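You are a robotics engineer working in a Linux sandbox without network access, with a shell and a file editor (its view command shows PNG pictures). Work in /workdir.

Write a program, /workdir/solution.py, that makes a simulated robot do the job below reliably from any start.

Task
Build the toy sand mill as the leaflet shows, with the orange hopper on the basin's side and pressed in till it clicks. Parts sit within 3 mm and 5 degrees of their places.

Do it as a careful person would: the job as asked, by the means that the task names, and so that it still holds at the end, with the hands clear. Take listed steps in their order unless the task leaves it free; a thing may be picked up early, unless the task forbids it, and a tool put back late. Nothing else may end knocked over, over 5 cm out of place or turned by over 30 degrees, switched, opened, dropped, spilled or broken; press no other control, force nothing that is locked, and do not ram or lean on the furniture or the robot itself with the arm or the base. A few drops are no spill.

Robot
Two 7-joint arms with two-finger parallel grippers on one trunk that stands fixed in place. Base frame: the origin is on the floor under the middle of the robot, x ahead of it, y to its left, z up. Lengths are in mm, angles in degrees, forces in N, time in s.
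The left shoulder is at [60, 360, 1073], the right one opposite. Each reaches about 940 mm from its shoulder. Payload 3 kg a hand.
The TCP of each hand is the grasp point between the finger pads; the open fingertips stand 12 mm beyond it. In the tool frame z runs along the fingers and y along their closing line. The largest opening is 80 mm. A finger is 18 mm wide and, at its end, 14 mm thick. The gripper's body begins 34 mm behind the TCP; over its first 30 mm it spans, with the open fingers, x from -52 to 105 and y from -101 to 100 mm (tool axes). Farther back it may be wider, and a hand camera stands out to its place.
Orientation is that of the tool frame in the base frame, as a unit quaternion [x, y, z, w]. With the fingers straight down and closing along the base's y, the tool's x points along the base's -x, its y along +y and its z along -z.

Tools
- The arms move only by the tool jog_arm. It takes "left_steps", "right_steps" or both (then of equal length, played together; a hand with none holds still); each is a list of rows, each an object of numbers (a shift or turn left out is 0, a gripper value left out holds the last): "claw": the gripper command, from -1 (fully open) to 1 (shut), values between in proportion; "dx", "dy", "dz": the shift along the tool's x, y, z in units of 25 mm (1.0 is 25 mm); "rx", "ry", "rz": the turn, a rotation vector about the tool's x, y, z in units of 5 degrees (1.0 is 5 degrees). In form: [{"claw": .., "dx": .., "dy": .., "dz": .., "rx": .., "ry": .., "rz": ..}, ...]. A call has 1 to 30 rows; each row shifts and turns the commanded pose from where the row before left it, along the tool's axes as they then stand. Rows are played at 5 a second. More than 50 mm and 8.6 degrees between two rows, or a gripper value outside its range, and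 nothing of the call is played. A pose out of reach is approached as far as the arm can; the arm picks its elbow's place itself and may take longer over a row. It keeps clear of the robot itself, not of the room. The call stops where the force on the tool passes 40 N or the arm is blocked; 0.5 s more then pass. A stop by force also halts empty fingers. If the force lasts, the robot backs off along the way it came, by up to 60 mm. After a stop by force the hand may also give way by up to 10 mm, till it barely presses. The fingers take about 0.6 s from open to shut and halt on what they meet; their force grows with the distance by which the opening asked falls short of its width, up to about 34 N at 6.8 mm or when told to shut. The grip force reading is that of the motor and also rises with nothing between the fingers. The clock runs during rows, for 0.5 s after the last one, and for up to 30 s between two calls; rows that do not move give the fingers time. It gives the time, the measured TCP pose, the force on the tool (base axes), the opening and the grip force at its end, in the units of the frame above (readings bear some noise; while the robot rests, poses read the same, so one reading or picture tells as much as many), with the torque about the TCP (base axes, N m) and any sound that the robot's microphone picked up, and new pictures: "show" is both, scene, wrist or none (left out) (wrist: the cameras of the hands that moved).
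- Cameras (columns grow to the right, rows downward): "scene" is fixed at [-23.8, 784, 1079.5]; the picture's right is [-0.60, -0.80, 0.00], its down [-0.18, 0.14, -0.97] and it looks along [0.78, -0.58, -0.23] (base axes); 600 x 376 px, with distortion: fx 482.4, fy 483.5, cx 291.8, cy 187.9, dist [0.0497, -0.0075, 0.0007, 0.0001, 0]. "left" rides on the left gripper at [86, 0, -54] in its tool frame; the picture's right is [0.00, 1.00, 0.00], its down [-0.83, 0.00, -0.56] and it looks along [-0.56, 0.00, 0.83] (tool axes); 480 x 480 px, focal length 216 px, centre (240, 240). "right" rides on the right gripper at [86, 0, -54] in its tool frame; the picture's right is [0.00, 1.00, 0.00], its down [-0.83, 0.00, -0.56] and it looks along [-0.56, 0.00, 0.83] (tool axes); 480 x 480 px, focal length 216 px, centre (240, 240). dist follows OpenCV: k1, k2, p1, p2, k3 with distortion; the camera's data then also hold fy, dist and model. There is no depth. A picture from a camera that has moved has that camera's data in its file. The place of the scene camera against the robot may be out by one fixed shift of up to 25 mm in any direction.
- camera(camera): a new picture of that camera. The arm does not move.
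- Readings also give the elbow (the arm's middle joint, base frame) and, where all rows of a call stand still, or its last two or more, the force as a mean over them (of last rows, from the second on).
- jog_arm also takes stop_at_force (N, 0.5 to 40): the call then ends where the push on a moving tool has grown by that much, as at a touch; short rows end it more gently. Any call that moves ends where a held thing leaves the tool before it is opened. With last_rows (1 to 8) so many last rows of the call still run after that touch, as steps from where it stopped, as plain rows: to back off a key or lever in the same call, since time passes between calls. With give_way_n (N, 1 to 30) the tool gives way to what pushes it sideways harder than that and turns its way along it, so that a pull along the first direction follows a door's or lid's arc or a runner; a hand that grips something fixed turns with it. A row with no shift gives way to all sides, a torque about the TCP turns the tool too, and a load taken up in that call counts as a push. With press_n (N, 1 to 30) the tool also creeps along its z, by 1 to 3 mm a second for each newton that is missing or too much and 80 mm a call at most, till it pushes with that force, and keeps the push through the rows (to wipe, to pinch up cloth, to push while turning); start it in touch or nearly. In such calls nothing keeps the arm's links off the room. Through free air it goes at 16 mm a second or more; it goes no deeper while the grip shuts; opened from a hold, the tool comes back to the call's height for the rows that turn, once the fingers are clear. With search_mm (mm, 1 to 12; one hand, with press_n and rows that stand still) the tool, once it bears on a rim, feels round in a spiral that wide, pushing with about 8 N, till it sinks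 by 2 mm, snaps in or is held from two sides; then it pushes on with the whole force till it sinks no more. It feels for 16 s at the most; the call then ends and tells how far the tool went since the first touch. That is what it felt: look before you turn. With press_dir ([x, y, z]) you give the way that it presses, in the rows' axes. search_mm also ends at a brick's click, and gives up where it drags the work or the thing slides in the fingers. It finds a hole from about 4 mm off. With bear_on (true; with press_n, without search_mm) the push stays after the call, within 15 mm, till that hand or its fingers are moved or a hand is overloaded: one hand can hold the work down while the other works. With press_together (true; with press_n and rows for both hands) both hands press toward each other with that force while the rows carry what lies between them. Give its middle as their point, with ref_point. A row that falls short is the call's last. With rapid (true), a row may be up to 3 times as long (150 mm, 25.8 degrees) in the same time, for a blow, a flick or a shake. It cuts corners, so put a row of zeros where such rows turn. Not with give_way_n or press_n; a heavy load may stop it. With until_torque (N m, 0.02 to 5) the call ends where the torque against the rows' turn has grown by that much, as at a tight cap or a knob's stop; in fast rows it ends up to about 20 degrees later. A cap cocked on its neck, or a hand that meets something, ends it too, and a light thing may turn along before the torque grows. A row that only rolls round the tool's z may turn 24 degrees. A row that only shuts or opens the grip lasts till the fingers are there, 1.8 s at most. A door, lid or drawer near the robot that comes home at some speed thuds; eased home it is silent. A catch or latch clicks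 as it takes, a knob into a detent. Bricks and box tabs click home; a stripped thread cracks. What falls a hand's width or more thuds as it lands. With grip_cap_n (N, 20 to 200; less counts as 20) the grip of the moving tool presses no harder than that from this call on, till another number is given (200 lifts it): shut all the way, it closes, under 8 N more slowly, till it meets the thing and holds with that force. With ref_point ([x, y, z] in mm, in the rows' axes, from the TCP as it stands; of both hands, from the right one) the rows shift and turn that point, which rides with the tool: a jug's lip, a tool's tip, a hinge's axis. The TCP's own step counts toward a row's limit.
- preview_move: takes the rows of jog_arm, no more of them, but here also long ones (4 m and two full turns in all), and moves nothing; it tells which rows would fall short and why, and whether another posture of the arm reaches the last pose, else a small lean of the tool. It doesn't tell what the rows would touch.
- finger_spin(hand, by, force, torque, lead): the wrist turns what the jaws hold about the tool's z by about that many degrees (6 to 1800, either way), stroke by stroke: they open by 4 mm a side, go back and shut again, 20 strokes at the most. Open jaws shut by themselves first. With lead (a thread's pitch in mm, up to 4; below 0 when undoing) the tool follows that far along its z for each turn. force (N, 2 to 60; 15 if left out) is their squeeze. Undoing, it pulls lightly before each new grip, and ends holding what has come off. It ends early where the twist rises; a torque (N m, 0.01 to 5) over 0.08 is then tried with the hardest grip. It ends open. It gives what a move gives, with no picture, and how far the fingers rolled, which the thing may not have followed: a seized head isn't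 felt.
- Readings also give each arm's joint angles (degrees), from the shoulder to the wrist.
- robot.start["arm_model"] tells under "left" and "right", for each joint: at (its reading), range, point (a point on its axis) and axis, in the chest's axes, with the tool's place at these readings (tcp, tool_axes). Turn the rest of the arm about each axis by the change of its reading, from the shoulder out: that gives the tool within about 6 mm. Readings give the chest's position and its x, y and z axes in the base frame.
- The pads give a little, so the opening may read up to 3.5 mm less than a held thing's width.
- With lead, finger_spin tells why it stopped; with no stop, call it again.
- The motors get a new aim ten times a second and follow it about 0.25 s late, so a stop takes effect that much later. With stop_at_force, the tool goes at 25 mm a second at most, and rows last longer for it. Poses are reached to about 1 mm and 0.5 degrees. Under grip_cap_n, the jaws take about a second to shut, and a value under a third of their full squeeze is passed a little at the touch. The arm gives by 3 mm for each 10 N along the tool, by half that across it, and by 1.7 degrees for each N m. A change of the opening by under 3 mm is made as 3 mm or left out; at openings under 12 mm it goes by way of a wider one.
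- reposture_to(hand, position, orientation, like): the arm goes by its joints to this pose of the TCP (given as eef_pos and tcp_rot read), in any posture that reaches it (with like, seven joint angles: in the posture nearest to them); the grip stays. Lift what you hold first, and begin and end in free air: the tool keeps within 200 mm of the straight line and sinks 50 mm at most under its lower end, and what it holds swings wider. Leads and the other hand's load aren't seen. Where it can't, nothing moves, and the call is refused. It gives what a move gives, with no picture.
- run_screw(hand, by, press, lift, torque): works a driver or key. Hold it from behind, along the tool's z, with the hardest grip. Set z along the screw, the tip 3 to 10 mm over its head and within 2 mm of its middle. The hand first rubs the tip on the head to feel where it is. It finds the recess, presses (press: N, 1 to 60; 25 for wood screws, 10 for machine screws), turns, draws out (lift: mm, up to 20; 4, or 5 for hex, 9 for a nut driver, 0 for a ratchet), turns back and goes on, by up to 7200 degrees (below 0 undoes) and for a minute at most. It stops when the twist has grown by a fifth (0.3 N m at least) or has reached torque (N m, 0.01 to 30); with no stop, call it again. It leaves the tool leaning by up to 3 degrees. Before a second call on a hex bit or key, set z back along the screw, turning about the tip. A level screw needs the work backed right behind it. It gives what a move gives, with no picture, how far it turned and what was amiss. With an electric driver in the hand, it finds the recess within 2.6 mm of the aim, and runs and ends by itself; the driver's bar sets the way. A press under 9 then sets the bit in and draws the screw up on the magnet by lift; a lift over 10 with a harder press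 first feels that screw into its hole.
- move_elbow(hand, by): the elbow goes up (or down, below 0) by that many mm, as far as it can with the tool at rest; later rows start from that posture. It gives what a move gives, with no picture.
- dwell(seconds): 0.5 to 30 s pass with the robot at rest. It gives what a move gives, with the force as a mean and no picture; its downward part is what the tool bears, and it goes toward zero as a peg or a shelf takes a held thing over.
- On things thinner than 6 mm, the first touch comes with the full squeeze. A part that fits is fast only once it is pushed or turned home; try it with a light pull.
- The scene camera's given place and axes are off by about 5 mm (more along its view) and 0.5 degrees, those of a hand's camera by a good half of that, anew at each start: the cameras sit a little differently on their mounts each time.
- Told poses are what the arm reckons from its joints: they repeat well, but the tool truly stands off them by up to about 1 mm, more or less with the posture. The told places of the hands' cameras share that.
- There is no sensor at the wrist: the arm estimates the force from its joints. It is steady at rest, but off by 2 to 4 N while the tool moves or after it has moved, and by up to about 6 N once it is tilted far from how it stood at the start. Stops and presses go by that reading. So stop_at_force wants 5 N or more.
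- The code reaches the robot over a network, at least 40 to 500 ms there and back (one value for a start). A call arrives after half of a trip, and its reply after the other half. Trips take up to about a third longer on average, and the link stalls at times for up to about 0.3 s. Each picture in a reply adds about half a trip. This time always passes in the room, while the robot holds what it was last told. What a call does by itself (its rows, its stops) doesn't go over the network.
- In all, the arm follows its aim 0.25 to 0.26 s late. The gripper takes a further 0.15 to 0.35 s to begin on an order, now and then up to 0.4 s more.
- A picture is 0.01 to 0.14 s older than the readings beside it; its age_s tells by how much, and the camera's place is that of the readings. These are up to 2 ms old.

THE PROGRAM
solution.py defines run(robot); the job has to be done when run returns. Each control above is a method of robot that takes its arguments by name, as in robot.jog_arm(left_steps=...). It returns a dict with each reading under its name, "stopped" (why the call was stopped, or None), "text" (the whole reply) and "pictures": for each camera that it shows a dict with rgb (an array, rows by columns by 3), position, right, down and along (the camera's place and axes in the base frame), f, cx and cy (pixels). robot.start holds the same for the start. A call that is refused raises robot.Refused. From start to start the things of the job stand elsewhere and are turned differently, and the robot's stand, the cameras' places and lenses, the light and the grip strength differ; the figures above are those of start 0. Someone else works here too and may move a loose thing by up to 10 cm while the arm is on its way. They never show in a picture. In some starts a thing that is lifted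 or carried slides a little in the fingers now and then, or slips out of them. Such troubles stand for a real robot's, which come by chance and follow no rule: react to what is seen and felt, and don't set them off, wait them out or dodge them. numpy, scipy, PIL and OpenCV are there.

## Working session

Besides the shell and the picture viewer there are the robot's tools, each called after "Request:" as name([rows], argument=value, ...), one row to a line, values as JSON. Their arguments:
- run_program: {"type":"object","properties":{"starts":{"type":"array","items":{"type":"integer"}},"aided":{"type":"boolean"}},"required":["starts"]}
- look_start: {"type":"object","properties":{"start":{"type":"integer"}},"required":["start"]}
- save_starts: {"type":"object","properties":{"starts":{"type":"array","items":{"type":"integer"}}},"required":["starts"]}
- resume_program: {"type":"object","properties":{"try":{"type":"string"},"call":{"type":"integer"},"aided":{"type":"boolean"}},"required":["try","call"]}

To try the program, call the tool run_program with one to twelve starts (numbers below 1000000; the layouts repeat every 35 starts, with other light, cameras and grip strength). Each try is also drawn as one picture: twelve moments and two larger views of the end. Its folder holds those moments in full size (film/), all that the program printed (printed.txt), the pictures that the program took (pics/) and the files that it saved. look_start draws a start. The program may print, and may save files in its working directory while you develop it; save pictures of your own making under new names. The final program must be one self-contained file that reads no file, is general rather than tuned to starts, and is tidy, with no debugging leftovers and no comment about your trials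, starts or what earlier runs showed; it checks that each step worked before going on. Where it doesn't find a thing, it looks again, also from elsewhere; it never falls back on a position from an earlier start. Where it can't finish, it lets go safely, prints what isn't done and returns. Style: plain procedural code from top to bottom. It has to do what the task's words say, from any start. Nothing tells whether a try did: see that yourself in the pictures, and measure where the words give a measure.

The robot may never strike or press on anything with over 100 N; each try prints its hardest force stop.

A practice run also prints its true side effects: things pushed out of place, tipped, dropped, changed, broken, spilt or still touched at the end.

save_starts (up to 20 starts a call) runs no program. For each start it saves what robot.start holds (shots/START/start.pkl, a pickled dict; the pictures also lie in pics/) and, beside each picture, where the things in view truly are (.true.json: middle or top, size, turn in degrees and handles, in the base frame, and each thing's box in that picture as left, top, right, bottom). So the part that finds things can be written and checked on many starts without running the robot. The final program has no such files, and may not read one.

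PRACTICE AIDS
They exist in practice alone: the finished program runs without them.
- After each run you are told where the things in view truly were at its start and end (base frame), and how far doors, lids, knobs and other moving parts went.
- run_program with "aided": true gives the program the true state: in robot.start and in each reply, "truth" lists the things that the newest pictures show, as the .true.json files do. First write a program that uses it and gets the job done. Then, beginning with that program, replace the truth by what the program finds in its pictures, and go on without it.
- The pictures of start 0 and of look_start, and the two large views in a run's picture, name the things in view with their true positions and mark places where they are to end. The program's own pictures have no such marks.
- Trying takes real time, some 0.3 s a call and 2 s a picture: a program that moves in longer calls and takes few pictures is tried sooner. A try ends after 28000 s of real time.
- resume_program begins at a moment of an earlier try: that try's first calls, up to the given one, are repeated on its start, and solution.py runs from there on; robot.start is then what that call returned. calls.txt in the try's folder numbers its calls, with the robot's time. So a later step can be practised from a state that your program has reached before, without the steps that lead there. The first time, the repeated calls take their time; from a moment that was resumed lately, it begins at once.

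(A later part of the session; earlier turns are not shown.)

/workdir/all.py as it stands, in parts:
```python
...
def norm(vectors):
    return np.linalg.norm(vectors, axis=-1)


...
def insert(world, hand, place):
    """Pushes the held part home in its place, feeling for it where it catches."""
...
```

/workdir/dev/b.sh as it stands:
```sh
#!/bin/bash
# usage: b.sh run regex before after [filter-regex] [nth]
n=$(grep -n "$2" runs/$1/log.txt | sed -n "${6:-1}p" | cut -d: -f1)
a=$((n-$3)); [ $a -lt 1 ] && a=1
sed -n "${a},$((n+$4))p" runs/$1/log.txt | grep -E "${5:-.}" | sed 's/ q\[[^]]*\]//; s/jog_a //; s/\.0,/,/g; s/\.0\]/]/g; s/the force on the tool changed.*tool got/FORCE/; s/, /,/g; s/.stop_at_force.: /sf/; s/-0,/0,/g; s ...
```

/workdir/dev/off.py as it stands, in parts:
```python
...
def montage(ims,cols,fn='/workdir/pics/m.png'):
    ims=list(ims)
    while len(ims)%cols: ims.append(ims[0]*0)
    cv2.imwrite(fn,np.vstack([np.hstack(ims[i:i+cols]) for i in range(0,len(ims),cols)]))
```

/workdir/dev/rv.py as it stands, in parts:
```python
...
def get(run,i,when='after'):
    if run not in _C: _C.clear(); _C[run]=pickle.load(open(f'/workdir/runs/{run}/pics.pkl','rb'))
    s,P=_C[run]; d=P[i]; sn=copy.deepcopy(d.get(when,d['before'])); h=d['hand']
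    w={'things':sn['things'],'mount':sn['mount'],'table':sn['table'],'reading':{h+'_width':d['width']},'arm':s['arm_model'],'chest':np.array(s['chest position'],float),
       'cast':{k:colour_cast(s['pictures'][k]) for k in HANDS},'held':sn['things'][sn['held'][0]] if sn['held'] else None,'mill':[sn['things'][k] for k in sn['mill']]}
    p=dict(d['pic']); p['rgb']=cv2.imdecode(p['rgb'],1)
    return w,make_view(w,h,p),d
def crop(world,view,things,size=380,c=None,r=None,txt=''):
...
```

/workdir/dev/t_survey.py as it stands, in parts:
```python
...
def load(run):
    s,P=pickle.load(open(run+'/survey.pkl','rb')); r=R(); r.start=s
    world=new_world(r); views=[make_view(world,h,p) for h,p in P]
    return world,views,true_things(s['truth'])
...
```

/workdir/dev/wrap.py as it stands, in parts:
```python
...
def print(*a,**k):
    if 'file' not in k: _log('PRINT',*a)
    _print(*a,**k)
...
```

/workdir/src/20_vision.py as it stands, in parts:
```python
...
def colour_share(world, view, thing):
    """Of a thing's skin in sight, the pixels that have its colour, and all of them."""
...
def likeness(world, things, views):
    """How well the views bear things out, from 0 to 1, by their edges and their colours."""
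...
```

Request:
run_program(starts=[3,5,6,8,9,10,11,12], aided=true)

```text
start 3: the program ran to its end; ended at 819 s after 422 calls; force stops 0; side effects: none; picture: runs/011_start3/film.png
truly, at the start (base frame, mm): yellow mill base middle [697.0, 174.0, 760.0], turned 15.0 degrees; blue side frame middle [717.0, 461.0, 783.0], turned -52.0 degrees; blue side frame middle [839.0, 295.0, 783.0], turned -26.0 degrees; red paddle wheel middle [592.0, 486.0, 782.0], turned -84.0 degrees; green side frame middle [574.0, 273.0, 795.0], turned 28.0 degrees; green side frame middle [571.0, 110.0, 795.0], turned 17.0 degrees; red paddle wheel middle [676.0, -203.0, 782.0], turned 11.0 degrees; white bridge middle [487.0, 420.0, 774.0], turned -180.0 degrees; purple strainer middle [773.0, 75.0, 765.0], turned -101.0 degrees; pink flag middle [632.0, 343.0, 791.0], turned 147.0 degrees; orange hopper middle [867.0, 90.0, 775.0], turned 87.0 degrees; tennis ball middle [896.0, -76.0, 785.0], turned 93.0 degrees; black trinket dish middle [896.0, -76.0, 758.0], turned -87.0 degrees
truly, at the end (base frame, mm): yellow mill base middle [697.0, 175.0, 760.0], turned 15.0 degrees; blue side frame middle [659.0, 195.0, 797.0], turned 14.0 degrees; blue side frame middle [674.0, 139.0, 797.0], turned -166.0 degrees; red paddle wheel middle [666.0, 167.0, 814.0], turned -165.0 degrees; green side frame middle [659.0, 195.0, 869.0], turned 15.0 degrees; green side frame middle [674.0, 139.0, 869.0], turned 14.0 degrees; red paddle wheel middle [666.0, 167.0, 898.0], turned 15.0 degrees; white bridge middle [664.0, 166.0, 932.0], turned 16.0 degrees; purple strainer middle [687.0, 173.0, 1006.0], turned -108.0 degrees; pink flag middle [641.0, 159.0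, 990.0], turned 17.0 degrees; orange hopper middle [688.0, 172.0, 972.0], turned 91.0 degrees
Setback: the flag does not sit right
Setback: the flag does not sit right
Setback: the flag does not sit right

start 5: the program ran to its end; ended at 722 s after 410 calls; force stops 0; side effects: none; picture: runs/011_start5/film.png
truly, at the start (base frame, mm): yellow mill base middle [634.0, 216.0, 746.0], turned -169.0 degrees; blue side frame middle [653.0, 373.0, 769.0], turned -166.0 degrees; blue side frame middle [500.0, 284.0, 769.0], turned -114.0 degrees; red paddle wheel middle [590.0, 475.0, 768.0], turned 134.0 degrees; green side frame middle [520.0, -176.0, 781.0], turned 27.0 degrees; green side frame middle [496.0, 210.0, 781.0], turned 57.0 degrees; red paddle wheel middle [607.0, -58.0, 768.0], turned -79.0 degrees; white bridge middle [797.0, 399.0, 760.0], turned -57.0 degrees; purple strainer middle [624.0, 61.0, 751.0], turned -32.0 degrees; pink flag middle [677.0, 516.0, 777.0], turned 64.0 degrees; orange hopper middle [798.0, 167.0, 761.0], turned 55.0 degrees
truly, at the end (base frame, mm): yellow mill base middle [634.0, 215.0, 746.0], turned -168.0 degrees; blue side frame middle [670.0, 193.0, 783.0], turned -169.0 degrees; blue side frame middle [659.0, 250.0, 783.0], turned -169.0 degrees; red paddle wheel middle [664.0, 220.0, 800.0], turned 11.0 degrees; green side frame middle [659.0, 249.0, 855.0], turned 11.0 degrees; green side frame middle [671.0, 192.0, 855.0], turned -169.0 degrees; red paddle wheel middle [665.0, 221.0, 884.0], turned -169.0 degrees; white bridge middle [668.0, 221.0, 918.0], turned -169.0 degrees; purple strainer middle [645.0, 216.0, 992.0], turned -34.0 degrees; pink flag middle [691.0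, 226.0, 976.0], turned -172.0 degrees; orange hopper middle [644.0, 216.0, 958.0], turned 61.0 degrees
Setback: the orange hopper has been moved
Setback: the flag does not sit right

start 6: the program ran to its end; ended at 536 s after 289 calls; force stops 0; side effects: none; picture: runs/011_start6/film.png
truly, at the start (base frame, mm): yellow mill base middle [580.0, 29.0, 750.0], turned -178.0 degrees; blue side frame middle [455.0, -117.0, 773.0], turned -105.0 degrees; blue side frame middle [615.0, 341.0, 773.0], turned 5.0 degrees; red paddle wheel middle [484.0, 269.0, 771.0], turned 157.0 degrees; green side frame middle [519.0, -164.0, 785.0], turned -137.0 degrees; green side frame middle [801.0, 153.0, 785.0], turned 62.0 degrees; red paddle wheel middle [482.0, -312.0, 771.0], turned 50.0 degrees; white bridge middle [628.0, 182.0, 763.0], turned -18.0 degrees; purple strainer middle [750.0, 40.0, 754.0], turned 125.0 degrees; pink flag middle [720.0, 198.0, 780.0], turned -70.0 degrees; orange hopper middle [593.0, -382.0, 764.0], turned -31.0 degrees; tennis ball middle [756.0, -263.0, 774.0], turned 127.0 degrees; black trinket dish middle [756.0, -263.0, 747.0], turned -53.0 degrees
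truly, at the end (base frame, mm): yellow mill base middle [580.0, 28.0, 750.0], turned -178.0 degrees; blue side frame middle [611.0, 58.0, 787.0], turned -178.0 degrees; blue side frame middle [613.0, 0.0, 787.0], turned 1.0 degrees; red paddle wheel middle [612.0, 29.0, 803.0], turned -178.0 degrees; green side frame middle [613.0, 0.0, 859.0], turned 2.0 degrees; green side frame middle [611.0, 58.0, 859.0], turned 1.0 degrees; red paddle wheel middle [612.0, 29.0, 887.0], turned -179.0 degrees; white bridge middle [615.0, 29.0, 921.0], turned -178.0 degrees; purple strainer middle [591.0, 28.0, 995.0], turned 126.0 degrees; pink flag middle [639.0, 30.0, 979.0], turned -179.0 degrees; orange hopper middle [590.0, 28.0, 961.0], turned -35.0 degrees

start 8: the program ran to its end; ended at 694 s after 321 calls; force stops 0; side effects: none; picture: runs/011_start8/film.png
truly, at the start (base frame, mm): yellow mill base middle [675.0, 139.0, 759.0], turned -24.0 degrees; blue side frame middle [573.0, 406.0, 782.0], turned 0.0 degrees; blue side frame middle [502.0, 277.0, 782.0], turned -145.0 degrees; red paddle wheel middle [625.0, 488.0, 780.0], turned -6.0 degrees; green side frame middle [698.0, -318.0, 794.0], turned 101.0 degrees; green side frame middle [772.0, -24.0, 794.0], turned 151.0 degrees; red paddle wheel middle [601.0, -282.0, 780.0], turned -89.0 degrees; white bridge middle [775.0, 371.0, 772.0], turned -97.0 degrees; purple strainer middle [834.0, 81.0, 763.0], turned -83.0 degrees; pink flag middle [553.0, 350.0, 789.0], turned -132.0 degrees; orange hopper middle [769.0, -267.0, 773.0], turned -3.0 degrees
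truly, at the end (base frame, mm): yellow mill base middle [675.0, 139.0, 759.0], turned -24.0 degrees; blue side frame middle [635.0, 125.0, 796.0], turned 156.0 degrees; blue side frame middle [659.0, 178.0, 796.0], turned 156.0 degrees; red paddle wheel middle [647.0, 152.0, 812.0], turned 156.0 degrees; green side frame middle [635.0, 125.0, 868.0], turned 156.0 degrees; green side frame middle [659.0, 178.0, 868.0], turned 156.0 degrees; red paddle wheel middle [647.0, 151.0, 896.0], turned 156.0 degrees; white bridge middle [644.0, 153.0, 930.0], turned -24.0 degrees; purple strainer middle [668.0, 142.0, 1005.0], turned -88.0 degrees; pink flag middle [623.0, 161.0, 988.0], turned -27.0 degrees; orange hopper middle [667.0, 142.0, 971.0], turned -7.0 degrees
Setback: the paddle wheel has been moved
Setback: the paddle wheel has been moved

start 9: the program ran to its end; ended at 559 s after 240 calls; force stops 0; side effects: none; picture: runs/011_start9/film.png
truly, at the start (base frame, mm): yellow mill base middle [725.0, 141.0, 748.0], turned 170.0 degrees; blue side frame middle [616.0, 273.0, 771.0], turned 54.0 degrees; blue side frame middle [491.0, 112.0, 771.0], turned 167.0 degrees; red paddle wheel middle [719.0, 413.0, 770.0], turned 158.0 degrees; green side frame middle [684.0, -293.0, 783.0], turned -1.0 degrees; green side frame middle [735.0, -125.0, 783.0], turned -49.0 degrees; red paddle wheel middle [593.0, 4.0, 770.0], turned 87.0 degrees; white bridge middle [733.0, 270.0, 762.0], turned -177.0 degrees; purple strainer middle [765.0, -4.0, 753.0], turned 14.0 degrees; pink flag middle [842.0, 519.0, 779.0], turned 56.0 degrees; orange hopper middle [518.0, -210.0, 763.0], turned -176.0 degrees; tennis ball middle [864.0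, -270.0, 773.0], turned 102.0 degrees; black trinket dish middle [864.0, -270.0, 746.0], turned -78.0 degrees
truly, at the end (base frame, mm): yellow mill base middle [724.0, 140.0, 748.0], turned 169.0 degrees; blue side frame middle [750.0, 106.0, 785.0], turned -10.0 degrees; blue side frame middle [761.0, 163.0, 785.0], turned 169.0 degrees; red paddle wheel middle [876.0, 297.0, 768.0], turned -28.0 degrees; green side frame middle [760.0, 162.0, 857.0], turned -11.0 degrees; green side frame middle [750.0, 106.0, 857.0], turned -9.0 degrees; red paddle wheel middle [755.0, 134.0, 801.0], turned -11.0 degrees; white bridge middle [518.0, -107.0, 762.0], turned 45.0 degrees; purple strainer middle [765.0, -4.0, 753.0], turned 14.0 degrees; pink flag middle [842.0, 519.0, 779.0], turned 56.0 degrees; orange hopper middle [518.0, -210.0, 763.0], turned -176.0 degrees
Setback: the paddle wheel slipped out of the fingers
Setback: the fingers met the paddle wheel too soon
Setback: the paddle wheel has been moved
Setback: there is no way to get at the paddle wheel
Setback: there is no way to get at the paddle wheel
Setback: there is no way to get at the paddle wheel
Setback: there is no way to get at the paddle wheel
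Not done: the paddle wheel is not in its place.
Not done: the white bridge is not in its place.
Not done: the orange hopper is not in its place.
Not done: the purple strainer is not in its place.
Not done: the flag is not in its place.

start 10: the program ran to its end; ended at 847 s after 515 calls; force stops 0; side effects: none; picture: runs/011_start10/film.png
truly, at the start (base frame, mm): yellow mill base middle [705.0, -38.0, 761.0], turned 1.0 degrees; blue side frame middle [876.0, 368.0, 784.0], turned -144.0 degrees; blue side frame middle [726.0, 76.0, 784.0], turned -15.0 degrees; red paddle wheel middle [612.0, 349.0, 782.0], turned -96.0 degrees; green side frame middle [520.0, -432.0, 796.0], turned -66.0 degrees; green side frame middle [669.0, -238.0, 796.0], turned -21.0 degrees; red paddle wheel middle [566.0, -182.0, 782.0], turned 126.0 degrees; white bridge middle [790.0, 213.0, 775.0], turned -61.0 degrees; purple strainer middle [506.0, -292.0, 766.0], turned -7.0 degrees; pink flag middle [842.0, 42.0, 792.0], turned -2.0 degrees; orange hopper middle [775.0, -188.0, 776.0], turned -142.0 degrees; tennis ball middle [714.0, -337.0, 786.0], turned 95.0 degrees; black trinket dish middle [714.0, -337.0, 759.0], turned -85.0 degrees
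truly, at the end (base frame, mm): yellow mill base middle [706.0, -38.0, 761.0], turned 1.0 degrees; blue side frame middle [675.0, -67.0, 798.0], turned -179.0 degrees; blue side frame middle [674.0, -9.0, 798.0], turned 1.0 degrees; red paddle wheel middle [675.0, -38.0, 814.0], turned -179.0 degrees; green side frame middle [675.0, -67.0, 870.0], turned 1.0 degrees; green side frame middle [674.0, -9.0, 870.0], turned 1.0 degrees; red paddle wheel middle [674.0, -38.0, 898.0], turned 0.0 degrees; white bridge middle [671.0, -38.0, 933.0], turned 0.0 degrees; purple strainer middle [696.0, -37.0, 1007.0], turned -9.0 degrees; pink flag middle [648.0, -38.0, 991.0], turned -2.0 degrees; orange hopper middle [696.0, -37.0, 973.0], turned -139.0 degrees
Setback: the flag does not sit right
Setback: the flag does not sit right
Setback: the flag does not sit right
Setback: the flag does not sit right
Setback: the flag does not sit right

start 11: the program ran to its end; ended at 501 s after 266 calls; force stops 0; side effects: none; picture: runs/011_start11/film.png
truly, at the start (base frame, mm): yellow mill base middle [535.0, 166.0, 743.0], turned 90.0 degrees; blue side frame middle [487.0, 307.0, 766.0], turned 1.0 degrees; blue side frame middle [678.0, 182.0, 766.0], turned -96.0 degrees; red paddle wheel middle [513.0, 517.0, 764.0], turned 42.0 degrees; green side frame middle [508.0, 10.0, 778.0], turned -136.0 degrees; green side frame middle [629.0, 291.0, 778.0], turned 159.0 degrees; red paddle wheel middle [626.0, -136.0, 764.0], turned -171.0 degrees; white bridge middle [676.0, 575.0, 756.0], turned -122.0 degrees; purple strainer middle [770.0, 215.0, 747.0], turned 1.0 degrees; pink flag middle [708.0, 471.0, 773.0], turned 128.0 degrees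; orange hopper middle [525.0, -121.0, 757.0], turned 151.0 degrees; tennis ball middle [778.0, 18.0, 767.0], turned 63.0 degrees; black trinket dish middle [778.0, 18.0, 740.0], turned -117.0 degrees
truly, at the end (base frame, mm): yellow mill base middle [533.0, 167.0, 743.0], turned 90.0 degrees; blue side frame middle [504.0, 135.0, 780.0], turned -90.0 degrees; blue side frame middle [562.0, 136.0, 780.0], turned -89.0 degrees; red paddle wheel middle [533.0, 135.0, 880.0], turned 90.0 degrees; green side frame middle [562.0, 136.0, 852.0], turned -89.0 degrees; green side frame middle [504.0, 136.0, 852.0], turned 90.0 degrees; red paddle wheel middle [533.0, 135.0, 796.0], turned -90.0 degrees; white bridge middle [534.0, 133.0, 914.0], turned 91.0 degrees; purple strainer middle [533.0, 157.0, 988.0], turned 6.0 degrees; pink flag middle [534.0, 110.0, 972.0], turned 90.0 degrees; orange hopper middle [533.0, 158.0, 954.0], turned 146.0 degrees

start 12: the program ran to its end; ended at 907 s after 504 calls; force stops 0; side effects: none; picture: runs/011_start12/film.png
truly, at the start (base frame, mm): yellow mill base middle [624.0, 189.0, 750.0], turned 117.0 degrees; blue side frame middle [494.0, 58.0, 773.0], turned -126.0 degrees; blue side frame middle [475.0, 152.0, 773.0], turned 4.0 degrees; red paddle wheel middle [671.0, 523.0, 771.0], turned -58.0 degrees; green side frame middle [680.0, 34.0, 785.0], turned -164.0 degrees; green side frame middle [665.0, -186.0, 785.0], turned -36.0 degrees; red paddle wheel middle [764.0, -56.0, 771.0], turned 17.0 degrees; white bridge middle [523.0, 337.0, 764.0], turned 94.0 degrees; purple strainer middle [589.0, -270.0, 755.0], turned -74.0 degrees; pink flag middle [496.0, 455.0, 781.0],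 turned -116.0 degrees; orange hopper middle [802.0, 106.0, 765.0], turned -145.0 degrees; tennis ball middle [860.0, -190.0, 775.0], turned 75.0 degrees; black trinket dish middle [860.0, -190.0, 748.0], turned -105.0 degrees
truly, at the end (base frame, mm): yellow mill base middle [623.0, 189.0, 750.0], turned 117.0 degrees; blue side frame middle [611.0, 148.0, 787.0], turned -64.0 degrees; blue side frame middle [664.0, 174.0, 787.0], turned -63.0 degrees; red paddle wheel middle [638.0, 161.0, 803.0], turned -64.0 degrees; green side frame middle [664.0, 174.0, 859.0], turned -64.0 degrees; green side frame middle [612.0, 148.0, 859.0], turned -63.0 degrees; red paddle wheel middle [637.0, 161.0, 887.0], turned 116.0 degrees; white bridge middle [639.0, 158.0, 922.0], turned 117.0 degrees; purple strainer middle [628.0, 181.0, 996.0], turned -168.0 degrees; pink flag middle [651.0, 138.0, 980.0], turned 112.0 degrees; orange hopper middle [628.0, 181.0, 962.0], turned -141.0 degrees
Setback: the white bridge slipped out of the fingers
Setback: the white bridge has been moved
Setback: the flag does not sit right
Setback: the flag does not sit right
Setback: the flag has been moved
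Setback: the flag is not in sight
Setback: the flag is not in sight
Setback: the flag is not in sight
Setback: the flag is not in sight
Not done: the flag is not in its place.
```

```bash
cd /workdir; export OMP_NUM_THREADS=1 OPENBLAS_NUM_THREADS=1; python3 dev/events.py runs/011_* | cut -c1-170; dev/b.sh 011_start9 "PRINT Setback: the paddle wheel slipped" 5 0 "^[0-9]"; dev/b.sh 011_start12 "PRINT Setback: the white bridge slipped" 5 0 "^[0-9]"; grep -h -B1 "slipped out" runs/011_start9/log.txt | head -1 | cut -c140-
```

```text
011_start10
  pic21 line_up<insert off green [ 670. -253.  796.]->[669.0, -238.0, 796.0] yaw 169->-21.0 tilt 0 tool [674. -66. 830.]
  pic98 add_to_mill<build off flag [642. -37. 994.]->[648.0, -39.0, 991.0] yaw 2->-10.0 tilt 0 tool [ 631.  -37. 1059.]
  pic112 insert<add_to_mill off hopper [696. -37. 972.]->[690.0, -37.0, 977.0] yaw 1->-139.0 tilt 5 tool [ 626.  -37. 1008.]
  pic112 insert<add_to_mill off strainer [ 696.  -37. 1006.]->[688.0, -38.0, 1010.0] yaw 1->-9.0 tilt 5 tool [ 626.  -37. 1008.]
  pic121 slide flag [ 7.4 -1.7 -4.5] tilt 3
011_start11
  pic66 add_to_mill<build off flag [533. 103. 971.]->[534.0, 110.0, 972.0] yaw 94->90.0 tilt 0 tool [ 533.   99. 1034.]
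011_start12
  pic10 slide blue [ 3.8 -0.5 19. ] tilt 4
  pic53 pick_up<build off bridge [566. 325. 764.]->[622.0, 355.0, 764.0] yaw 90->92.0 tilt 0 tool [566. 328. 830.]
  pic92 slide flag [-2.2  0.  12.9] tilt 4
011_start3
  pic28 slide wheel [0.4 1.6 2.5] tilt 3
  pic75 insert<add_to_mill off strainer [ 688.  172. 1007.]->[682.0, 171.0, 1009.0] yaw 15->-108.0 tilt 3 tool [ 627.  155. 1019.]
  pic82 add_to_mill<build off flag [654. 162. 993.]->[640.0, 161.0, 990.0] yaw 16->22.0 tilt 0 tool [ 640.  159. 1056.]
  pic88 slide flag [-1.4 -1.9  2.2] tilt 0
  pic109 slide flag [-1.4  0.9  2.1] tilt 0
011_start5
  pic46 pick_up<build off ball [921. -48. 767.]->[914.0, -44.0, 771.0] yaw 7->89.0 tilt 0 tool [798. 166. 782.]
  pic61 pick_up<build off hopper [ 521. -150.  762.]->[563.0, -135.0, 755.0] yaw 12->75.0 tilt 64 tool [ 521. -150.  829.]
011_start6
011_start8
  pic46 pick_up<build off wheel [ 601. -283.  780.]->[562.0, -355.0, 780.0] yaw 91->-89.0 tilt 0 tool [ 601. -283.  857.]
011_start9
201 l set_fingers<pick_up  t447.1 p[718.4,413.5,803.3] F[-1.85,-0.36,-0.15] w39.3 g26.4  
202 l pick_up<build  t448.5 p[718.3,413.5,818.6] F[-0.6,-1,-0.9] w39.3 g26.4  
203 l travel<bring_over  t449.6 p[718.3,413.4,829.3] F[0.2,-0.2,-0.6] w39.3 g26.0  
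204 l travel<bring_over  t451.7 p[756.1,288.1,900.2] F[-0.2,0.5,0] w10.8 g0.0 stopped in row 7 (left hand): the held thing left the tool; the commanded pose is now the measured one {'stopped in row 7 (left hand)': 'the held thing left the t
197 l set_fingers<pick_up  t364.4 p[523.1,340.6,781.8] F[0.82,-0.64,-0.87] w74.1 g33.0  
198 l pick_up<build  t365.6 p[523.1,340.7,797.8] F[0.9,-1,-1.9] w74.1 g33.1  
199 l travel<bring_over  t366.4 p[523.1,340.5,810.8] F[-0.7,-1.4,-2.5] w74.1 g33.1  
200 l travel<bring_over  t367.8 p[579.2,305.9,880.5] F[-0.4,-0.2,-1.2] w28.2 g0.1 stopped in row 4 (left hand): the held thing left the tool; the commanded pose is now the measured one {'stopped in row 4 (left hand)': 'the held thing left t
 in row 7 (left hand): the held thing left the tool; the commanded pose is now the measured one {'stopped in row 7 (left hand)': 'the held thing left the tool; the commanded pose is now the measured one'}
```

```bash
cd /workdir && dev/b.sh 011_start10 "PLAN flag" 0 150 "PLAN|held|best|pick_up 1|PRINT|stopped|press" 2 | cut -c1-190 | head -40
```

```text
PLAN flag mid [600.9,260.2,791.1] yaw 43.7 tilt 0.0 left width 5 lean 0 cost 0.4 to [639.7,-37.5,947.4] yaw 0.6 tilt 0.1 True
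     fit follow pick_up 1 flag mid [600.6,260.1,791] yaw 42.2 tilt 0.0 moved [-0.3,-0.2,0] [0,0,-1.4] like 0.94 | true [602,260,792] yaw 42.0 tilt 0 z [749,835]
     fit follow pick_up 1 flag mid [600.5,260.7,791.1] yaw 48.2 tilt 0.0 moved [-0.2,0.6,0.1] [0,0,5.9] like 0.8 | true [602,260,792] yaw 42.0 tilt 0 z [749,835]
     held flag mid [647.6,-36.4,1074.4] yaw 8.0 tilt 0.8 in hand [-0.9,-0.1,61.9] like 0.7 | true [648,-39,1075] yaw -5.0 tilt 0 z [1032,1118]
     held flag mid [647.8,-37,1007.5] yaw 0.4 tilt 0.5 in hand [-0.7,-0.1,61.2] like 0.66 | true [649,-39,1008] yaw -12.0 tilt 1 z [965,1051]
     held flag mid [652.5,-37.7,988.8] yaw 0.4 tilt 10.0 in hand [1.8,-0.1,60.8] like 0.59 | true [649,-39,991] yaw -11.0 tilt 1 z [947,1034]
     best flag mid [647.3,-37.9,990.2] yaw -10.8 tilt 0.3 0.92 | true [648,-39,991] yaw -11.0 tilt 0 z [948,1034]
     best flag mid [647.4,-38.1,990.2] yaw -11.0 tilt 0.1 0.94 | true [648,-39,991] yaw -11.0 tilt 0 z [948,1034]
PRINT Setback: the flag does not sit right
PLAN flag mid [647.4,-38.1,990.2] yaw -11.0 tilt 0.1 left width 5 lean 0 cost 0.8 to [639.7,-37,947.7] yaw 0.8 tilt 0.1 True
     fit follow pick_up 1 flag mid [647.5,-38.2,990.2] yaw -10.9 tilt 0.3 moved [0.2,-0.1,0] [0.2,-0.4,0.1] like 0.92 | true [648,-39,991] yaw -11.0 tilt 0 z [948,1034]
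     fit follow pick_up 1 flag mid [647.4,-37,990.4] yaw -2.6 tilt 0.2 moved [-0.1,1.2,0.2] [-0.1,0.1,8.3] like 0.68 | true [648,-39,991] yaw -11.0 tilt 0 z [948,1034]
     held flag mid [647.7,-36.7,1072.6] yaw -0.3 tilt 0.5 in hand [0.4,-0.1,62] like 0.71 | true [649,-38,1073] yaw -8.0 tilt 1 z [1030,1116]
     held flag mid [647.7,-36.7,1007.4] yaw 0.1 tilt 0.1 in hand [0.7,0,61.5] like 0.71 | true [649,-38,1007] yaw -6.0 tilt 1 z [964,1051]
     held flag mid [647,-36.6,991.2] yaw 0.2 tilt 4.5 in hand [-1.6,-0.2,61.7] like 0.58 | true [649,-38,991] yaw -5.0 tilt 1 z [947,1034]
     best flag mid [648.1,-37.6,990.6] yaw -5.0 tilt 0.4 0.92 | true [649,-38,991] yaw -5.0 tilt 0 z [948,1034]
     best flag mid [648.1,-37.5,990.4] yaw -4.9 tilt 0.2 0.96 | true [649,-38,991] yaw -5.0 tilt 0 z [948,1034]
PRINT Setback: the flag does not sit right
PLAN flag mid [648.1,-37.5,990.4] yaw -4.9 tilt 0.2 left width 5 lean 0 cost 0.8 to [639.7,-37.1,947.7] yaw 0.9 tilt 0.0 True
     fit follow pick_up 1 flag mid [648,-37.6,990.6] yaw -4.8 tilt 0.3 moved [-0.2,-0.1,0.2] [0,-0.3,0.1] like 0.92 | true [649,-38,991] yaw -5.0 tilt 0 z [948,1034]
     fit follow pick_up 1 flag mid [647.8,-36.6,991] yaw 0.7 tilt 0.8 moved [-0.1,1,0.4] [0,-0.6,5.5] like 0.65 | true [649,-38,991] yaw -5.0 tilt 0 z [948,1034]
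     held flag mid [646.7,-35.7,1074.1] yaw 5.6 tilt 0.3 in hand [1.1,-0.1,60.5] like 0.72 | true [649,-38,1072] yaw -5.0 tilt 1 z [1029,1116]
     held flag mid [648.1,-37,1004.6] yaw -1.8 tilt 4.9 in hand [-2.9,0,62.9] like 0.7 | true [650,-39,1005] yaw -10.0 tilt 1 z [962,1048]
352 l insert<add_to_mill {sf7} t616.2 p[643.1,-37.6,1019.8] F[0.4,1.1,1.9] w5.1 g29.0 stopped in row 7 (left hand): FORCE"}
353 l press<insert {'press_n': 8} t618.3 p[642.8,-38.4,1019.5] F[-1.72,1.75,7.13] w5.1 g29.3  
     held flag mid [647.7,-37.8,999.8] yaw 1.9 tilt 5.7 in hand [1.2,-0.3,61.8] like 0.69 | true [649,-40,999] yaw -8.0 tilt 7 z [954,1044]
     held flag mid [648.7,-36.9,1006.2] yaw 3.2 tilt 7.4 in hand [2,-0.3,62.1] like 0.74 | true [649,-39,1006] yaw -8.0 tilt 7 z [961,1051]
     held flag mid [649,-38.2,1005.2] yaw -4.2 tilt 6.5 in hand [-3.3,-0.3,64.5] like 0.69 | true [649,-39,1007] yaw -10.0 tilt 1 z [964,1050]
360 l insert<add_to_mill {sf7} t626.2 p[641.8,-38.1,1019.7] F[-0.5,1.5,2.6] w5.1 g28.9 stopped in row 8 (left hand): FORCE"}
361 l press<insert {'press_n': 8} t628.4 p[641.6,-38.4,1019.1] F[-1.92,1.91,7.22] w5.1 g28.6  
     held flag mid [646.5,-38,998.8] yaw 1.2 tilt 2.2 in hand [-0.8,-0.4,63] like 0.75 | true [648,-39,999] yaw -5.0 tilt 7 z [954,1044]
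     held flag mid [645.9,-36.9,1005.5] yaw 3.3 tilt 5.0 in hand [1.9,-0.2,61.7] like 0.77 | true [648,-39,1005] yaw -5.0 tilt 6 z [960,1050]
```

```bash
cd /workdir && export OMP_NUM_THREADS=1 OPENBLAS_NUM_THREADS=1; i=$(dev/b.sh 011_start10 "PLAN flag" 0 22 PIC 2| head -1 | cut -d' ' -f3); echo $i; python3 dev/rv.py 011_start10 "[$i,$i+1,$i+2,$i+3,$i+4,$i+5,$i+9,$i+10,$i+11,$i+12]" flag
```

```text
69
```

View /workdir/pics/m.png

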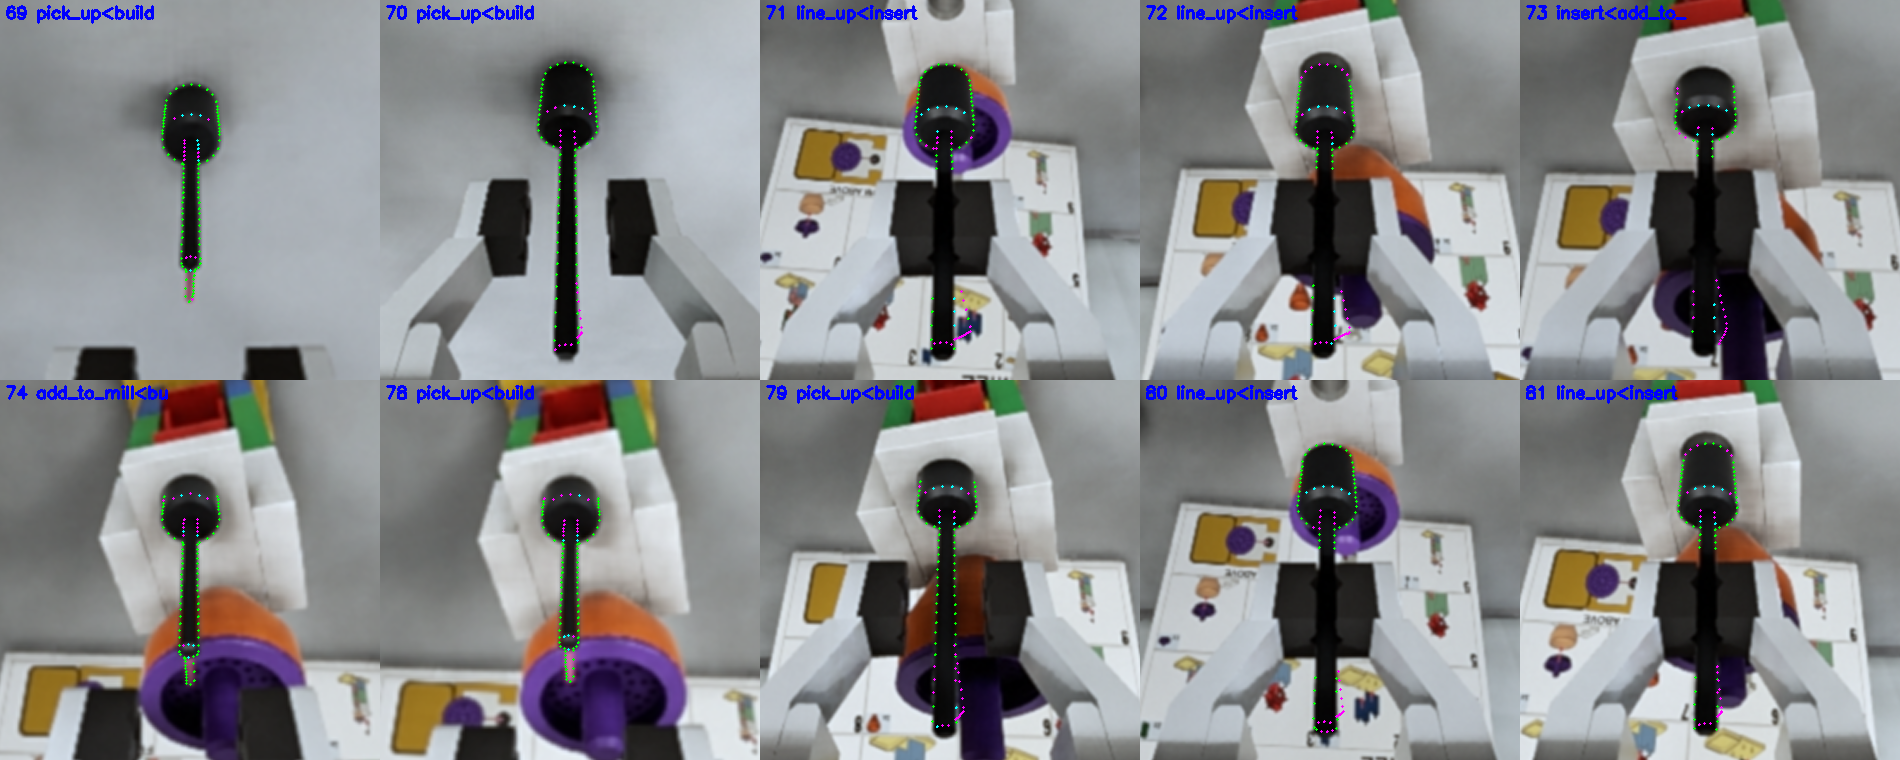

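```bash
cd /workdir && dev/b.sh 011_start5 "PLAN hopper" 0 45 "PLAN|hopper|PRINT|^[0-9]+ [lr]|^[0-9]+ jog|repos" 1 | cut -c1-170 | tail -n +10 | head -22; echo; dev/b.sh 011_start5 "PLAN hopper" 0 50 "PLAN|hopper|PRINT|jog|repos" 2 | cut -c1-170 | grep -v look_around | head -24; grep "hunt green" runs/011_start10/log.txt
```

```text
184 l pick_up<build  t335.7 p[798.3,166.2,797.8] F[1.8,0,-1.4] w57.7 g36.6  
185 l travel<bring_over  t336.8 p[798.3,166.1,819.8] F[1.2,-1.9,-2.1] w57.7 g36.8  
186 l travel<bring_over  t341.4 p[519.2,-149.3,805.1] F[0.29,-0.33,-1.41] w57.7 g36.8  
     held hopper mid [518.8,-149.1,785.5] yaw 14.7 tilt 0.1 in hand [0.3,0.1,46.9] like 0.88 | true [519,-148,784] yaw 52.0 tilt 0 z [757,811]
188 l set_down<build {sf7} t343.1 p[519.2,-149.3,784] F[1.6,-2.1,-0.8] w57.7 g37.5  
189 l set_down<build {sf5} t344.5 p[520.8,-149.9,782] F[1.5,-0.8,1.4] w57.7 g37.5  
190 l set_fingers<let_go  t346.1 p[520.4,-149.2,780] F[1.47,-1.42,-0.06] w73.6 g0.0  
191 l let_go<set_down  t348.2 p[520.4,-149.3,829.9] F[1.4,0.2,-0.6] w73.6 g0.0  
     fit follow set_dow 1 hopper mid [520.6,-149.8,762.2] yaw 11.8 tilt 0.0 moved [0.1,0.2,0.5] [0,0,-3.4] like 0.83 | true [521,-149,761] yaw 52.0 tilt 0 z [734,788]
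PLAN wheel mid [608.1,-58.5,768.1] yaw -79.0 tilt 0.0 left width 40 lean 0 cost 0.4 to [665.6,220.3,884.6] yaw -168.4 tilt 0.0 True
193 l travel<pick_up  t350.4 p[520.4,-149.4,829.8] F[1.38,0.25,-0.64] w73.6 g0.1  
194 l travel<pick_up  t352.4 p[607.7,-58.7,840.7] F[1.68,-0.96,-1.42] w55.7 g0.1  
196 l pick_up<build {sf8} t354.9 p[607.3,-58.8,801.4] F[0.5,0,-1.8] w55.7 g0.0  
198 l set_fingers<pick_up  t357.2 p[607.3,-58.1,801.1] F[1.65,-1.87,-0.25] w38.9 g37.0  
199 l pick_up<build  t358.4 p[606.8,-57.9,817.1] F[3.5,-0.8,-1.5] w38.9 g36.4  
200 l travel<bring_over  t359.2 p[607,-57.9,823.9] F[2.1,-0.4,-1] w38.9 g36.7  
201 l travel<bring_over  t362.2 p[658.5,86.5,896.3] F[2,-1.19,-1.02] w38.9 g36.7  
202 repos l travel<bring_over  t363.3 p[658.5,86.4,896.5] F[2,1.2,-2.4] w38.9 g37.4  
203 l travel<bring_over  t366.5 p[665.4,220.5,997.8] F[2.75,-0.22,-1.52] w38.9 g37.4  
205 l line_up<insert {sf7} t370.5 p[665.6,220.2,934.2] F[3.1,-1.3,-0.5] w38.9 g37.6  
207 l line_up<insert {sf7} t372.1 p[665.4,220.1,932.9] F[3.5,-1.5,-0.6] w38.9 g36.5  

PLAN hopper mid [520.6,-149.8,762.2] yaw 11.8 tilt 0.0 left width 58 lean 0 cost 0.0 to [643,215,931.5] yaw -167.6 tilt 0.0 True
233 l travel<pick_up  t411.1 p[666,220.1,986] F[2.51,-1.99,-1.6] w80.1 g0.0  
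234 l travel<pick_up  t415.6 p[630.8,24.3,909.5] F[1.76,-0.44,-0.18] w73.9 g0.1  
235 l travel<pick_up  t420.0 p[520.8,-150.1,829.4] F[1.61,-0.33,-1.18] w73.9 g0.1  
236 repos l travel<pick_up  t421.5 p[520.7,-149.8,829] F[1.3,-1.2,-2.2] w73.9 g0.0  
     fit follow pick_up 1 hopper mid [523.7,-150.6,761.8] yaw 7.2 tilt 0.0 moved [3.1,-0.8,0] [0,0,-4.6] like 0.0 | true [563,-135,755] yaw 75.0 tilt 64 z [709,801]
PRINT Setback: the orange hopper has been moved
238 l travel<park  t422.7 p[520.8,-149.6,866.6] F[2.4,1,-1.2] w73.9 g0.1  
239 l travel<park  t426.7 p[577.5,243.2,1059.8] F[1.37,-0.21,-0.36] w80.1 g0.1  
240 l travel<park  t430.1 p[349.6,480.2,1105.2] F[2.06,-0.9,-1.12] w80.1 g0.1  
241 repos l travel<park  t431.6 p[349.4,480.1,1105.2] F[1,-1.1,-1.4] w80.1 g0.1  
     hunt hopper mid [564.3,-134.7,755.8] yaw -168.4 tilt 66.1 0.86 | true [563,-135,755] yaw 75.0 tilt 64 z [709,801]
PLAN hopper mid [564.3,-134.7,755.8] yaw -168.4 tilt 66.1 left width 58 lean 30 cost 1.0 to [643,215,931.5] yaw -167.6 tilt 0.0 True
256 r travel<park  t454.7 p[527.8,-200.5,952.1] F[2.3,0.1,-0.6] w80.1 g0.1  
257 r travel<park  t458.5 p[349.8,-479.5,1102.3] F[0.75,0.33,1.2] w80.1 g0.0  
258 l travel<pick_up  t459.3 p[349.7,480,1106.5] F[1.7,-1.5,-2.2] w80.1 g0.1  
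259 l travel<pick_up  t462.9 p[606.1,264.7,1048.6] F[1.26,-0.11,-0.91] w73.9 g0.0  
260 repos l travel<pick_up  t464.3 p[605.9,264.7,1048.7] F[0.5,-0.7,-1.3] w73.9 g0.1  
261 l travel<pick_up  t468.9 p[548.2,-145.2,838.6] F[2.77,0.01,-1.07] w73.9 g0.0  
262 repos l travel<pick_up  t469.9 p[548.4,-144.9,838.6] F[0.5,0.8,-0.5] w73.9 g0.1  
     fit follow pick_up 1 hopper mid [563.2,-135.8,756.5] yaw -137.8 tilt 65.3 moved [-1.1,-1.1,0.7] [0,-0.8,-2.1] like 0.92 | true [563,-135,755] yaw 75.0 tilt 64 z [709
264 l pick_up<build {sf8} t473.8 p[547.4,-146.1,765.5] F[1.9,0.9,-1.6] w73.9 g0.1  
     fit follow pick_up 1 hopper mid [563.1,-135.4,756.9] yaw -142.7 tilt 63.8 moved [-0.1,0.4,0.4] [-0.1,-1.5,-2] like 0.91 | true [563,-135,755] yaw 75.0 tilt 64 z [709
266 l set_fingers<pick_up  t476.1 p[547.5,-146.1,765.6] F[2.24,1.2,0.25] w56.0 g37.2  
     hunt green mid [519.9, -431.9, 795.5] yaw -65.6 tilt 0.0 0.85 | true [520.0, -432.0, 796.0] yaw -66.0 tilt 0 z [749.0, 844.0]
     hunt green mid [668.2, -237.5, 796.1] yaw 159.2 tilt 0.0 0.86 | true [669.0, -238.0, 796.0] yaw -21.0 tilt 0 z [749.0, 844.0]
```

```bash
cd /workdir && grep -E "^(19[0-9]|20[0-3]|21[0-9]|22[0-9]|23[0-6]) " runs/011_start5/log.txt | grep -v PIC | grep -E "heard|thud|^19[1-6]|^23[3-6]" | cut -c1-200; python3 - <<'E'
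import pickle
s,P=pickle.load(open('/workdir/runs/011_start5/pics.pkl','rb'))
for i in range(48,62):
    print(i,P[i]['call'],[(t['centre'],t['tilt']) for t in P[i]['truth'] if t['name'] in('orange hopper',)],end='; ')
E
echo; grep -n "green mid \[6[67]" runs/011_start10/log.txt | head -5 | cut -c1-200; grep -n "PIC \(19\|20\|21\) " runs/011_start10/log.txt
```

```text
191 jog_a l let_go<set_down  t348.2 p[520.4, -149.3, 829.9] F[1.4, 0.2, -0.6] w73.6 g0.0 q[44.0, 42.0, 4.0, 94.0, -4.0, 44.0, 66.0]  
193 jog_a l travel<pick_up  t350.4 p[520.4, -149.4, 829.8] F[1.38, 0.25, -0.64] w73.6 g0.1 q[44.0, 42.0, 4.0, 94.0, -4.0, 44.0, 66.0]  
194 jog_a l travel<pick_up  t352.4 p[607.7, -58.7, 840.7] F[1.68, -0.96, -1.42] w55.7 g0.1 q[34.0, 41.0, 4.0, 93.0, -4.0, 46.0, 50.0]  
196 jog_a l pick_up<build {'stop_at_force': 8} t354.9 p[607.3, -58.8, 801.4] F[0.5, 0.0, -1.8] w55.7 g0.0 q[34.0, 45.0, 4.0, 92.0, -4.0, 43.0, 51.0]  
233 jog_a l travel<pick_up  t411.1 p[666.0, 220.1, 986.0] F[2.51, -1.99, -1.6] w80.1 g0.0 q[11.0, 17.0, 3.0, 108.0, -1.0, 54.0, -155.0]  
234 jog_a l travel<pick_up  t415.6 p[630.8, 24.3, 909.5] F[1.76, -0.44, -0.18] w73.9 g0.1 q[35.0, 30.0, -5.0, 101.0, 4.0, 49.0, -50.0]  
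235 jog_a l travel<pick_up  t420.0 p[520.8, -150.1, 829.4] F[1.61, -0.33, -1.18] w73.9 g0.1 q[63.0, 44.0, -18.0, 93.0, 17.0, 46.0, 50.0]  
236 repos l travel<pick_up  t421.5 p[520.7, -149.8, 829.0] F[1.3, -1.2, -2.2] w73.9 g0.0 q[48.0, 42.0, 0.0, 94.0, -0.0, 44.0, 60.0]  
48 192 [([521.0, -149.0, 761.0], 0)]; 49 195 [([521.0, -149.0, 761.0], 0)]; 50 197 [([521.0, -149.0, 761.0], 0)]; 51 204 [([521.0, -149.0, 761.0], 0)]; 52 206 [([521.0, -149.0, 761.0], 0)]; 53 209 [([521.0, -149.0, 761.0], 0)]; 54 212 [([521.0, -149.0, 761.0], 0)]; 55 215 [([521.0, -149.0, 761.0], 0)]; 56 217 [([521.0, -149.0, 761.0], 0)]; 57 224 [([521.0, -149.0, 761.0], 0)]; 58 226 [([521.0, -149.0, 761.0], 0)]; 59 229 [([521.0, -149.0, 761.0], 0)]; 60 232 [([521.0, -149.0, 761.0], 0)]; 61 237 [([563.0, -135.0, 755.0], 64)]; 
25:     hunt green mid [668.2, -237.5, 796.1] yaw 159.2 tilt 0.0 0.86 | true [669.0, -238.0, 796.0] yaw -21.0 tilt 0 z [749.0, 844.0]
198:PLAN green mid [668.5, -236.9, 795.8] yaw 162.7 tilt 0.0 right width 52 lean 0 cost 0.0 to [673.4, -8.5, 822.5] yaw 0.8 tilt 0.0 True
207:     fit follow pick_up 1 green mid [669.1, -238.2, 796.0] yaw -21.5 tilt 0.0 moved [0.5, -1.3, 0.3] [-0.0, 0.0, -4.1] like 0.95 | true [669.0, -238.0, 796.0] yaw -21.0 tilt 0 z [749.0, 844.0]
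210:     fit follow pick_up 1 green mid [669.1, -237.8, 796.4] yaw -21.5 tilt 0.0 moved [0.0, 0.4, 0.6] [-0.0, 0.0, -0.1] like 0.88 | true [669.0, -238.0, 796.0] yaw -21.0 tilt 0 z [749.0, 844.0]
217:     held green mid [673.6, -8.1, 922.7] yaw 0.8 tilt 0.2 in hand [-0.7, -0.3, 73.6] like 0.87 | true [673.0, -8.0, 922.0] yaw 1.0 tilt 0 z [875.0, 970.0]
117:82 PIC 19 left pick_up<build
123:87 PIC 20 left line_up<insert
127:89 PIC 21 left line_up<insert
```

```bash
cd /workdir && cat > dev/t1.py <<'E'
import sys; sys.path.insert(0,'/workdir/dev')
from rv import *
ims=[]
for run,i,xy in (('011_start10',20,(669,-238)),('010_start14',10,(592,172))):
  for when in ('before','after'):
    w,v,d=get(run,i,when); th=min(w['things'],key=lambda t:norm(t['pose'][:2,3]-xy))
    print(th['pose'][:3,3],likeness(w,[th],[v]),colour_share(w,v,th))
    ims.append(crop(w,v,[th]))
montage(ims,4)
E
python3 dev/t1.py;  dev/b.sh 011_start9 "PRINT Setback: the paddle wheel slipped" 0 90 "PLAN|wheel|PRINT|pick_up<|heard" | cut -c1-220 | head -20; dev/b.sh 011_start8 "PRINT Setback: the paddle wheel has" 2 90 "PLAN|wheel|PRINT|pick_up<|heard" | cut -c1-220 | head -12
```

```text
[ 668.7989551  -237.19394567  748.17489435] 0.22458132257274385 [ 868.00836448 1413.73496994]
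[ 670.07116434 -253.26848795  748.18613746] 0.7591961216975784 [834.69006485 899.80762733]
[592.10169388 172.13325659 747.00852812] 0.1629610529783509 [ 780.04394326 1470.09887649]
[598.78967388 171.84489323 747.01527468] 0.7312333811779419 [770.23038274 851.85328624]
PRINT Setback: the paddle wheel slipped out of the fingers
     hunt wheel mid [871.6,294,768.8] yaw -163.6 tilt 104.4 0.84 | true [872,294,768] yaw -40.0 tilt 120 z [720,816]
PLAN wheel mid [871.6,294,768.8] yaw -163.6 tilt 104.4 left width 40 lean 45 cost 1.9 to [755.3,133.5,885.6] yaw 168.9 tilt 0.0 True
221 PIC 54 left pick_up<build
     fit follow pick_up 1 wheel mid [871.7,294,769.2] yaw 16.8 tilt 75.7 moved [0.1,0,0.3] [0,-0.4,-0.1] like 0.95 | true [872,294,768] yaw -40.0 tilt 120 z [720,816]
222 l pick_up<build {sf8} t491.9 p[858.8,323,792.2] F[0.2,0.2,0.7] w55.8 g0.1 stopped in row 11 (left hand): FORCE"}
PRINT Setback: the fingers met the paddle wheel too soon
PLAN wheel mid [871.7,294,769.2] yaw 16.8 tilt 75.7 left width 40 lean 45 cost 1.9 to [755.3,133.5,885.6] yaw 168.9 tilt 0.0 True
225 PIC 55 left pick_up<build
     fit follow pick_up 1 wheel mid [873.5,288.8,770.1] yaw 21.5 tilt 87.1 moved [1.8,-5.2,1] [-10.5,-4.4,-0.9] like 0.17 | true [876,297,768] yaw -28.0 tilt 105 z [712,824]
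PRINT Setback: the paddle wheel has been moved
     hunt wheel mid [876.4,297.1,768.7] yaw -84.0 tilt 120.4 0.86 | true [876,297,768] yaw -28.0 tilt 105 z [712,824]
PRINT Setback: there is no way to get at the paddle wheel
PRINT Setback: there is no way to get at the paddle wheel
PRINT Setback: there is no way to get at the paddle wheel
PRINT Setback: there is no way to get at the paddle wheel
PRINT Not done: the paddle wheel is not in its place.
PRINT Not done: the white bridge is not in its place.
PRINT Not done: the orange hopper is not in its place.
PRINT Not done: the purple strainer is not in its place.
168 PIC 42 right pick_up<build
     fit follow pick_up 1 wheel mid [602,-283.8,779.7] yaw -79.6 tilt 0.0 moved [-2,3.1,-0.1] [0,0,3.3] like 0.33 | true [601,-282,780] yaw -89.0 tilt 0 z [746,814]
PRINT Setback: the paddle wheel has been moved
     hunt wheel mid [601,-282.7,779.9] yaw -88.6 tilt 0.0 0.85 | true [601,-282,780] yaw -89.0 tilt 0 z [746,814]
PLAN wheel mid [601,-282.7,779.9] yaw -88.6 tilt 0.0 right width 40 lean 15 cost 0.6 to [647.4,150.8,896.1] yaw -24.5 tilt 0.0 True
180 PIC 46 right pick_up<build
     fit follow pick_up 1 wheel mid [601,-281.1,779.8] yaw 92.7 tilt 0.0 moved [-0.1,1.6,0] [0,0,1.3] like 0.0 | true [562,-355,780] yaw -89.0 tilt 0 z [746,814]
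PRINT Setback: the paddle wheel has been moved
     hunt wheel mid [562.4,-355.6,780] yaw -88.3 tilt 0.0 0.88 | true [562,-355,780] yaw -89.0 tilt 0 z [746,814]
PLAN wheel mid [562.4,-355.6,780] yaw -88.3 tilt 0.0 right width 40 lean 15 cost 0.6 to [647.4,150.8,896.1] yaw -24.5 tilt 0.0 True
197 PIC 50 right pick_up<build
     fit follow pick_up 1 wheel mid [562.2,-355.1,780.1] yaw 91.4 tilt 0.0 moved [-0.3,0.5,0.3] [0,0,-0.3] like 0.83 | true [562,-355,780] yaw -89.0 tilt 0 z [746,814]
```

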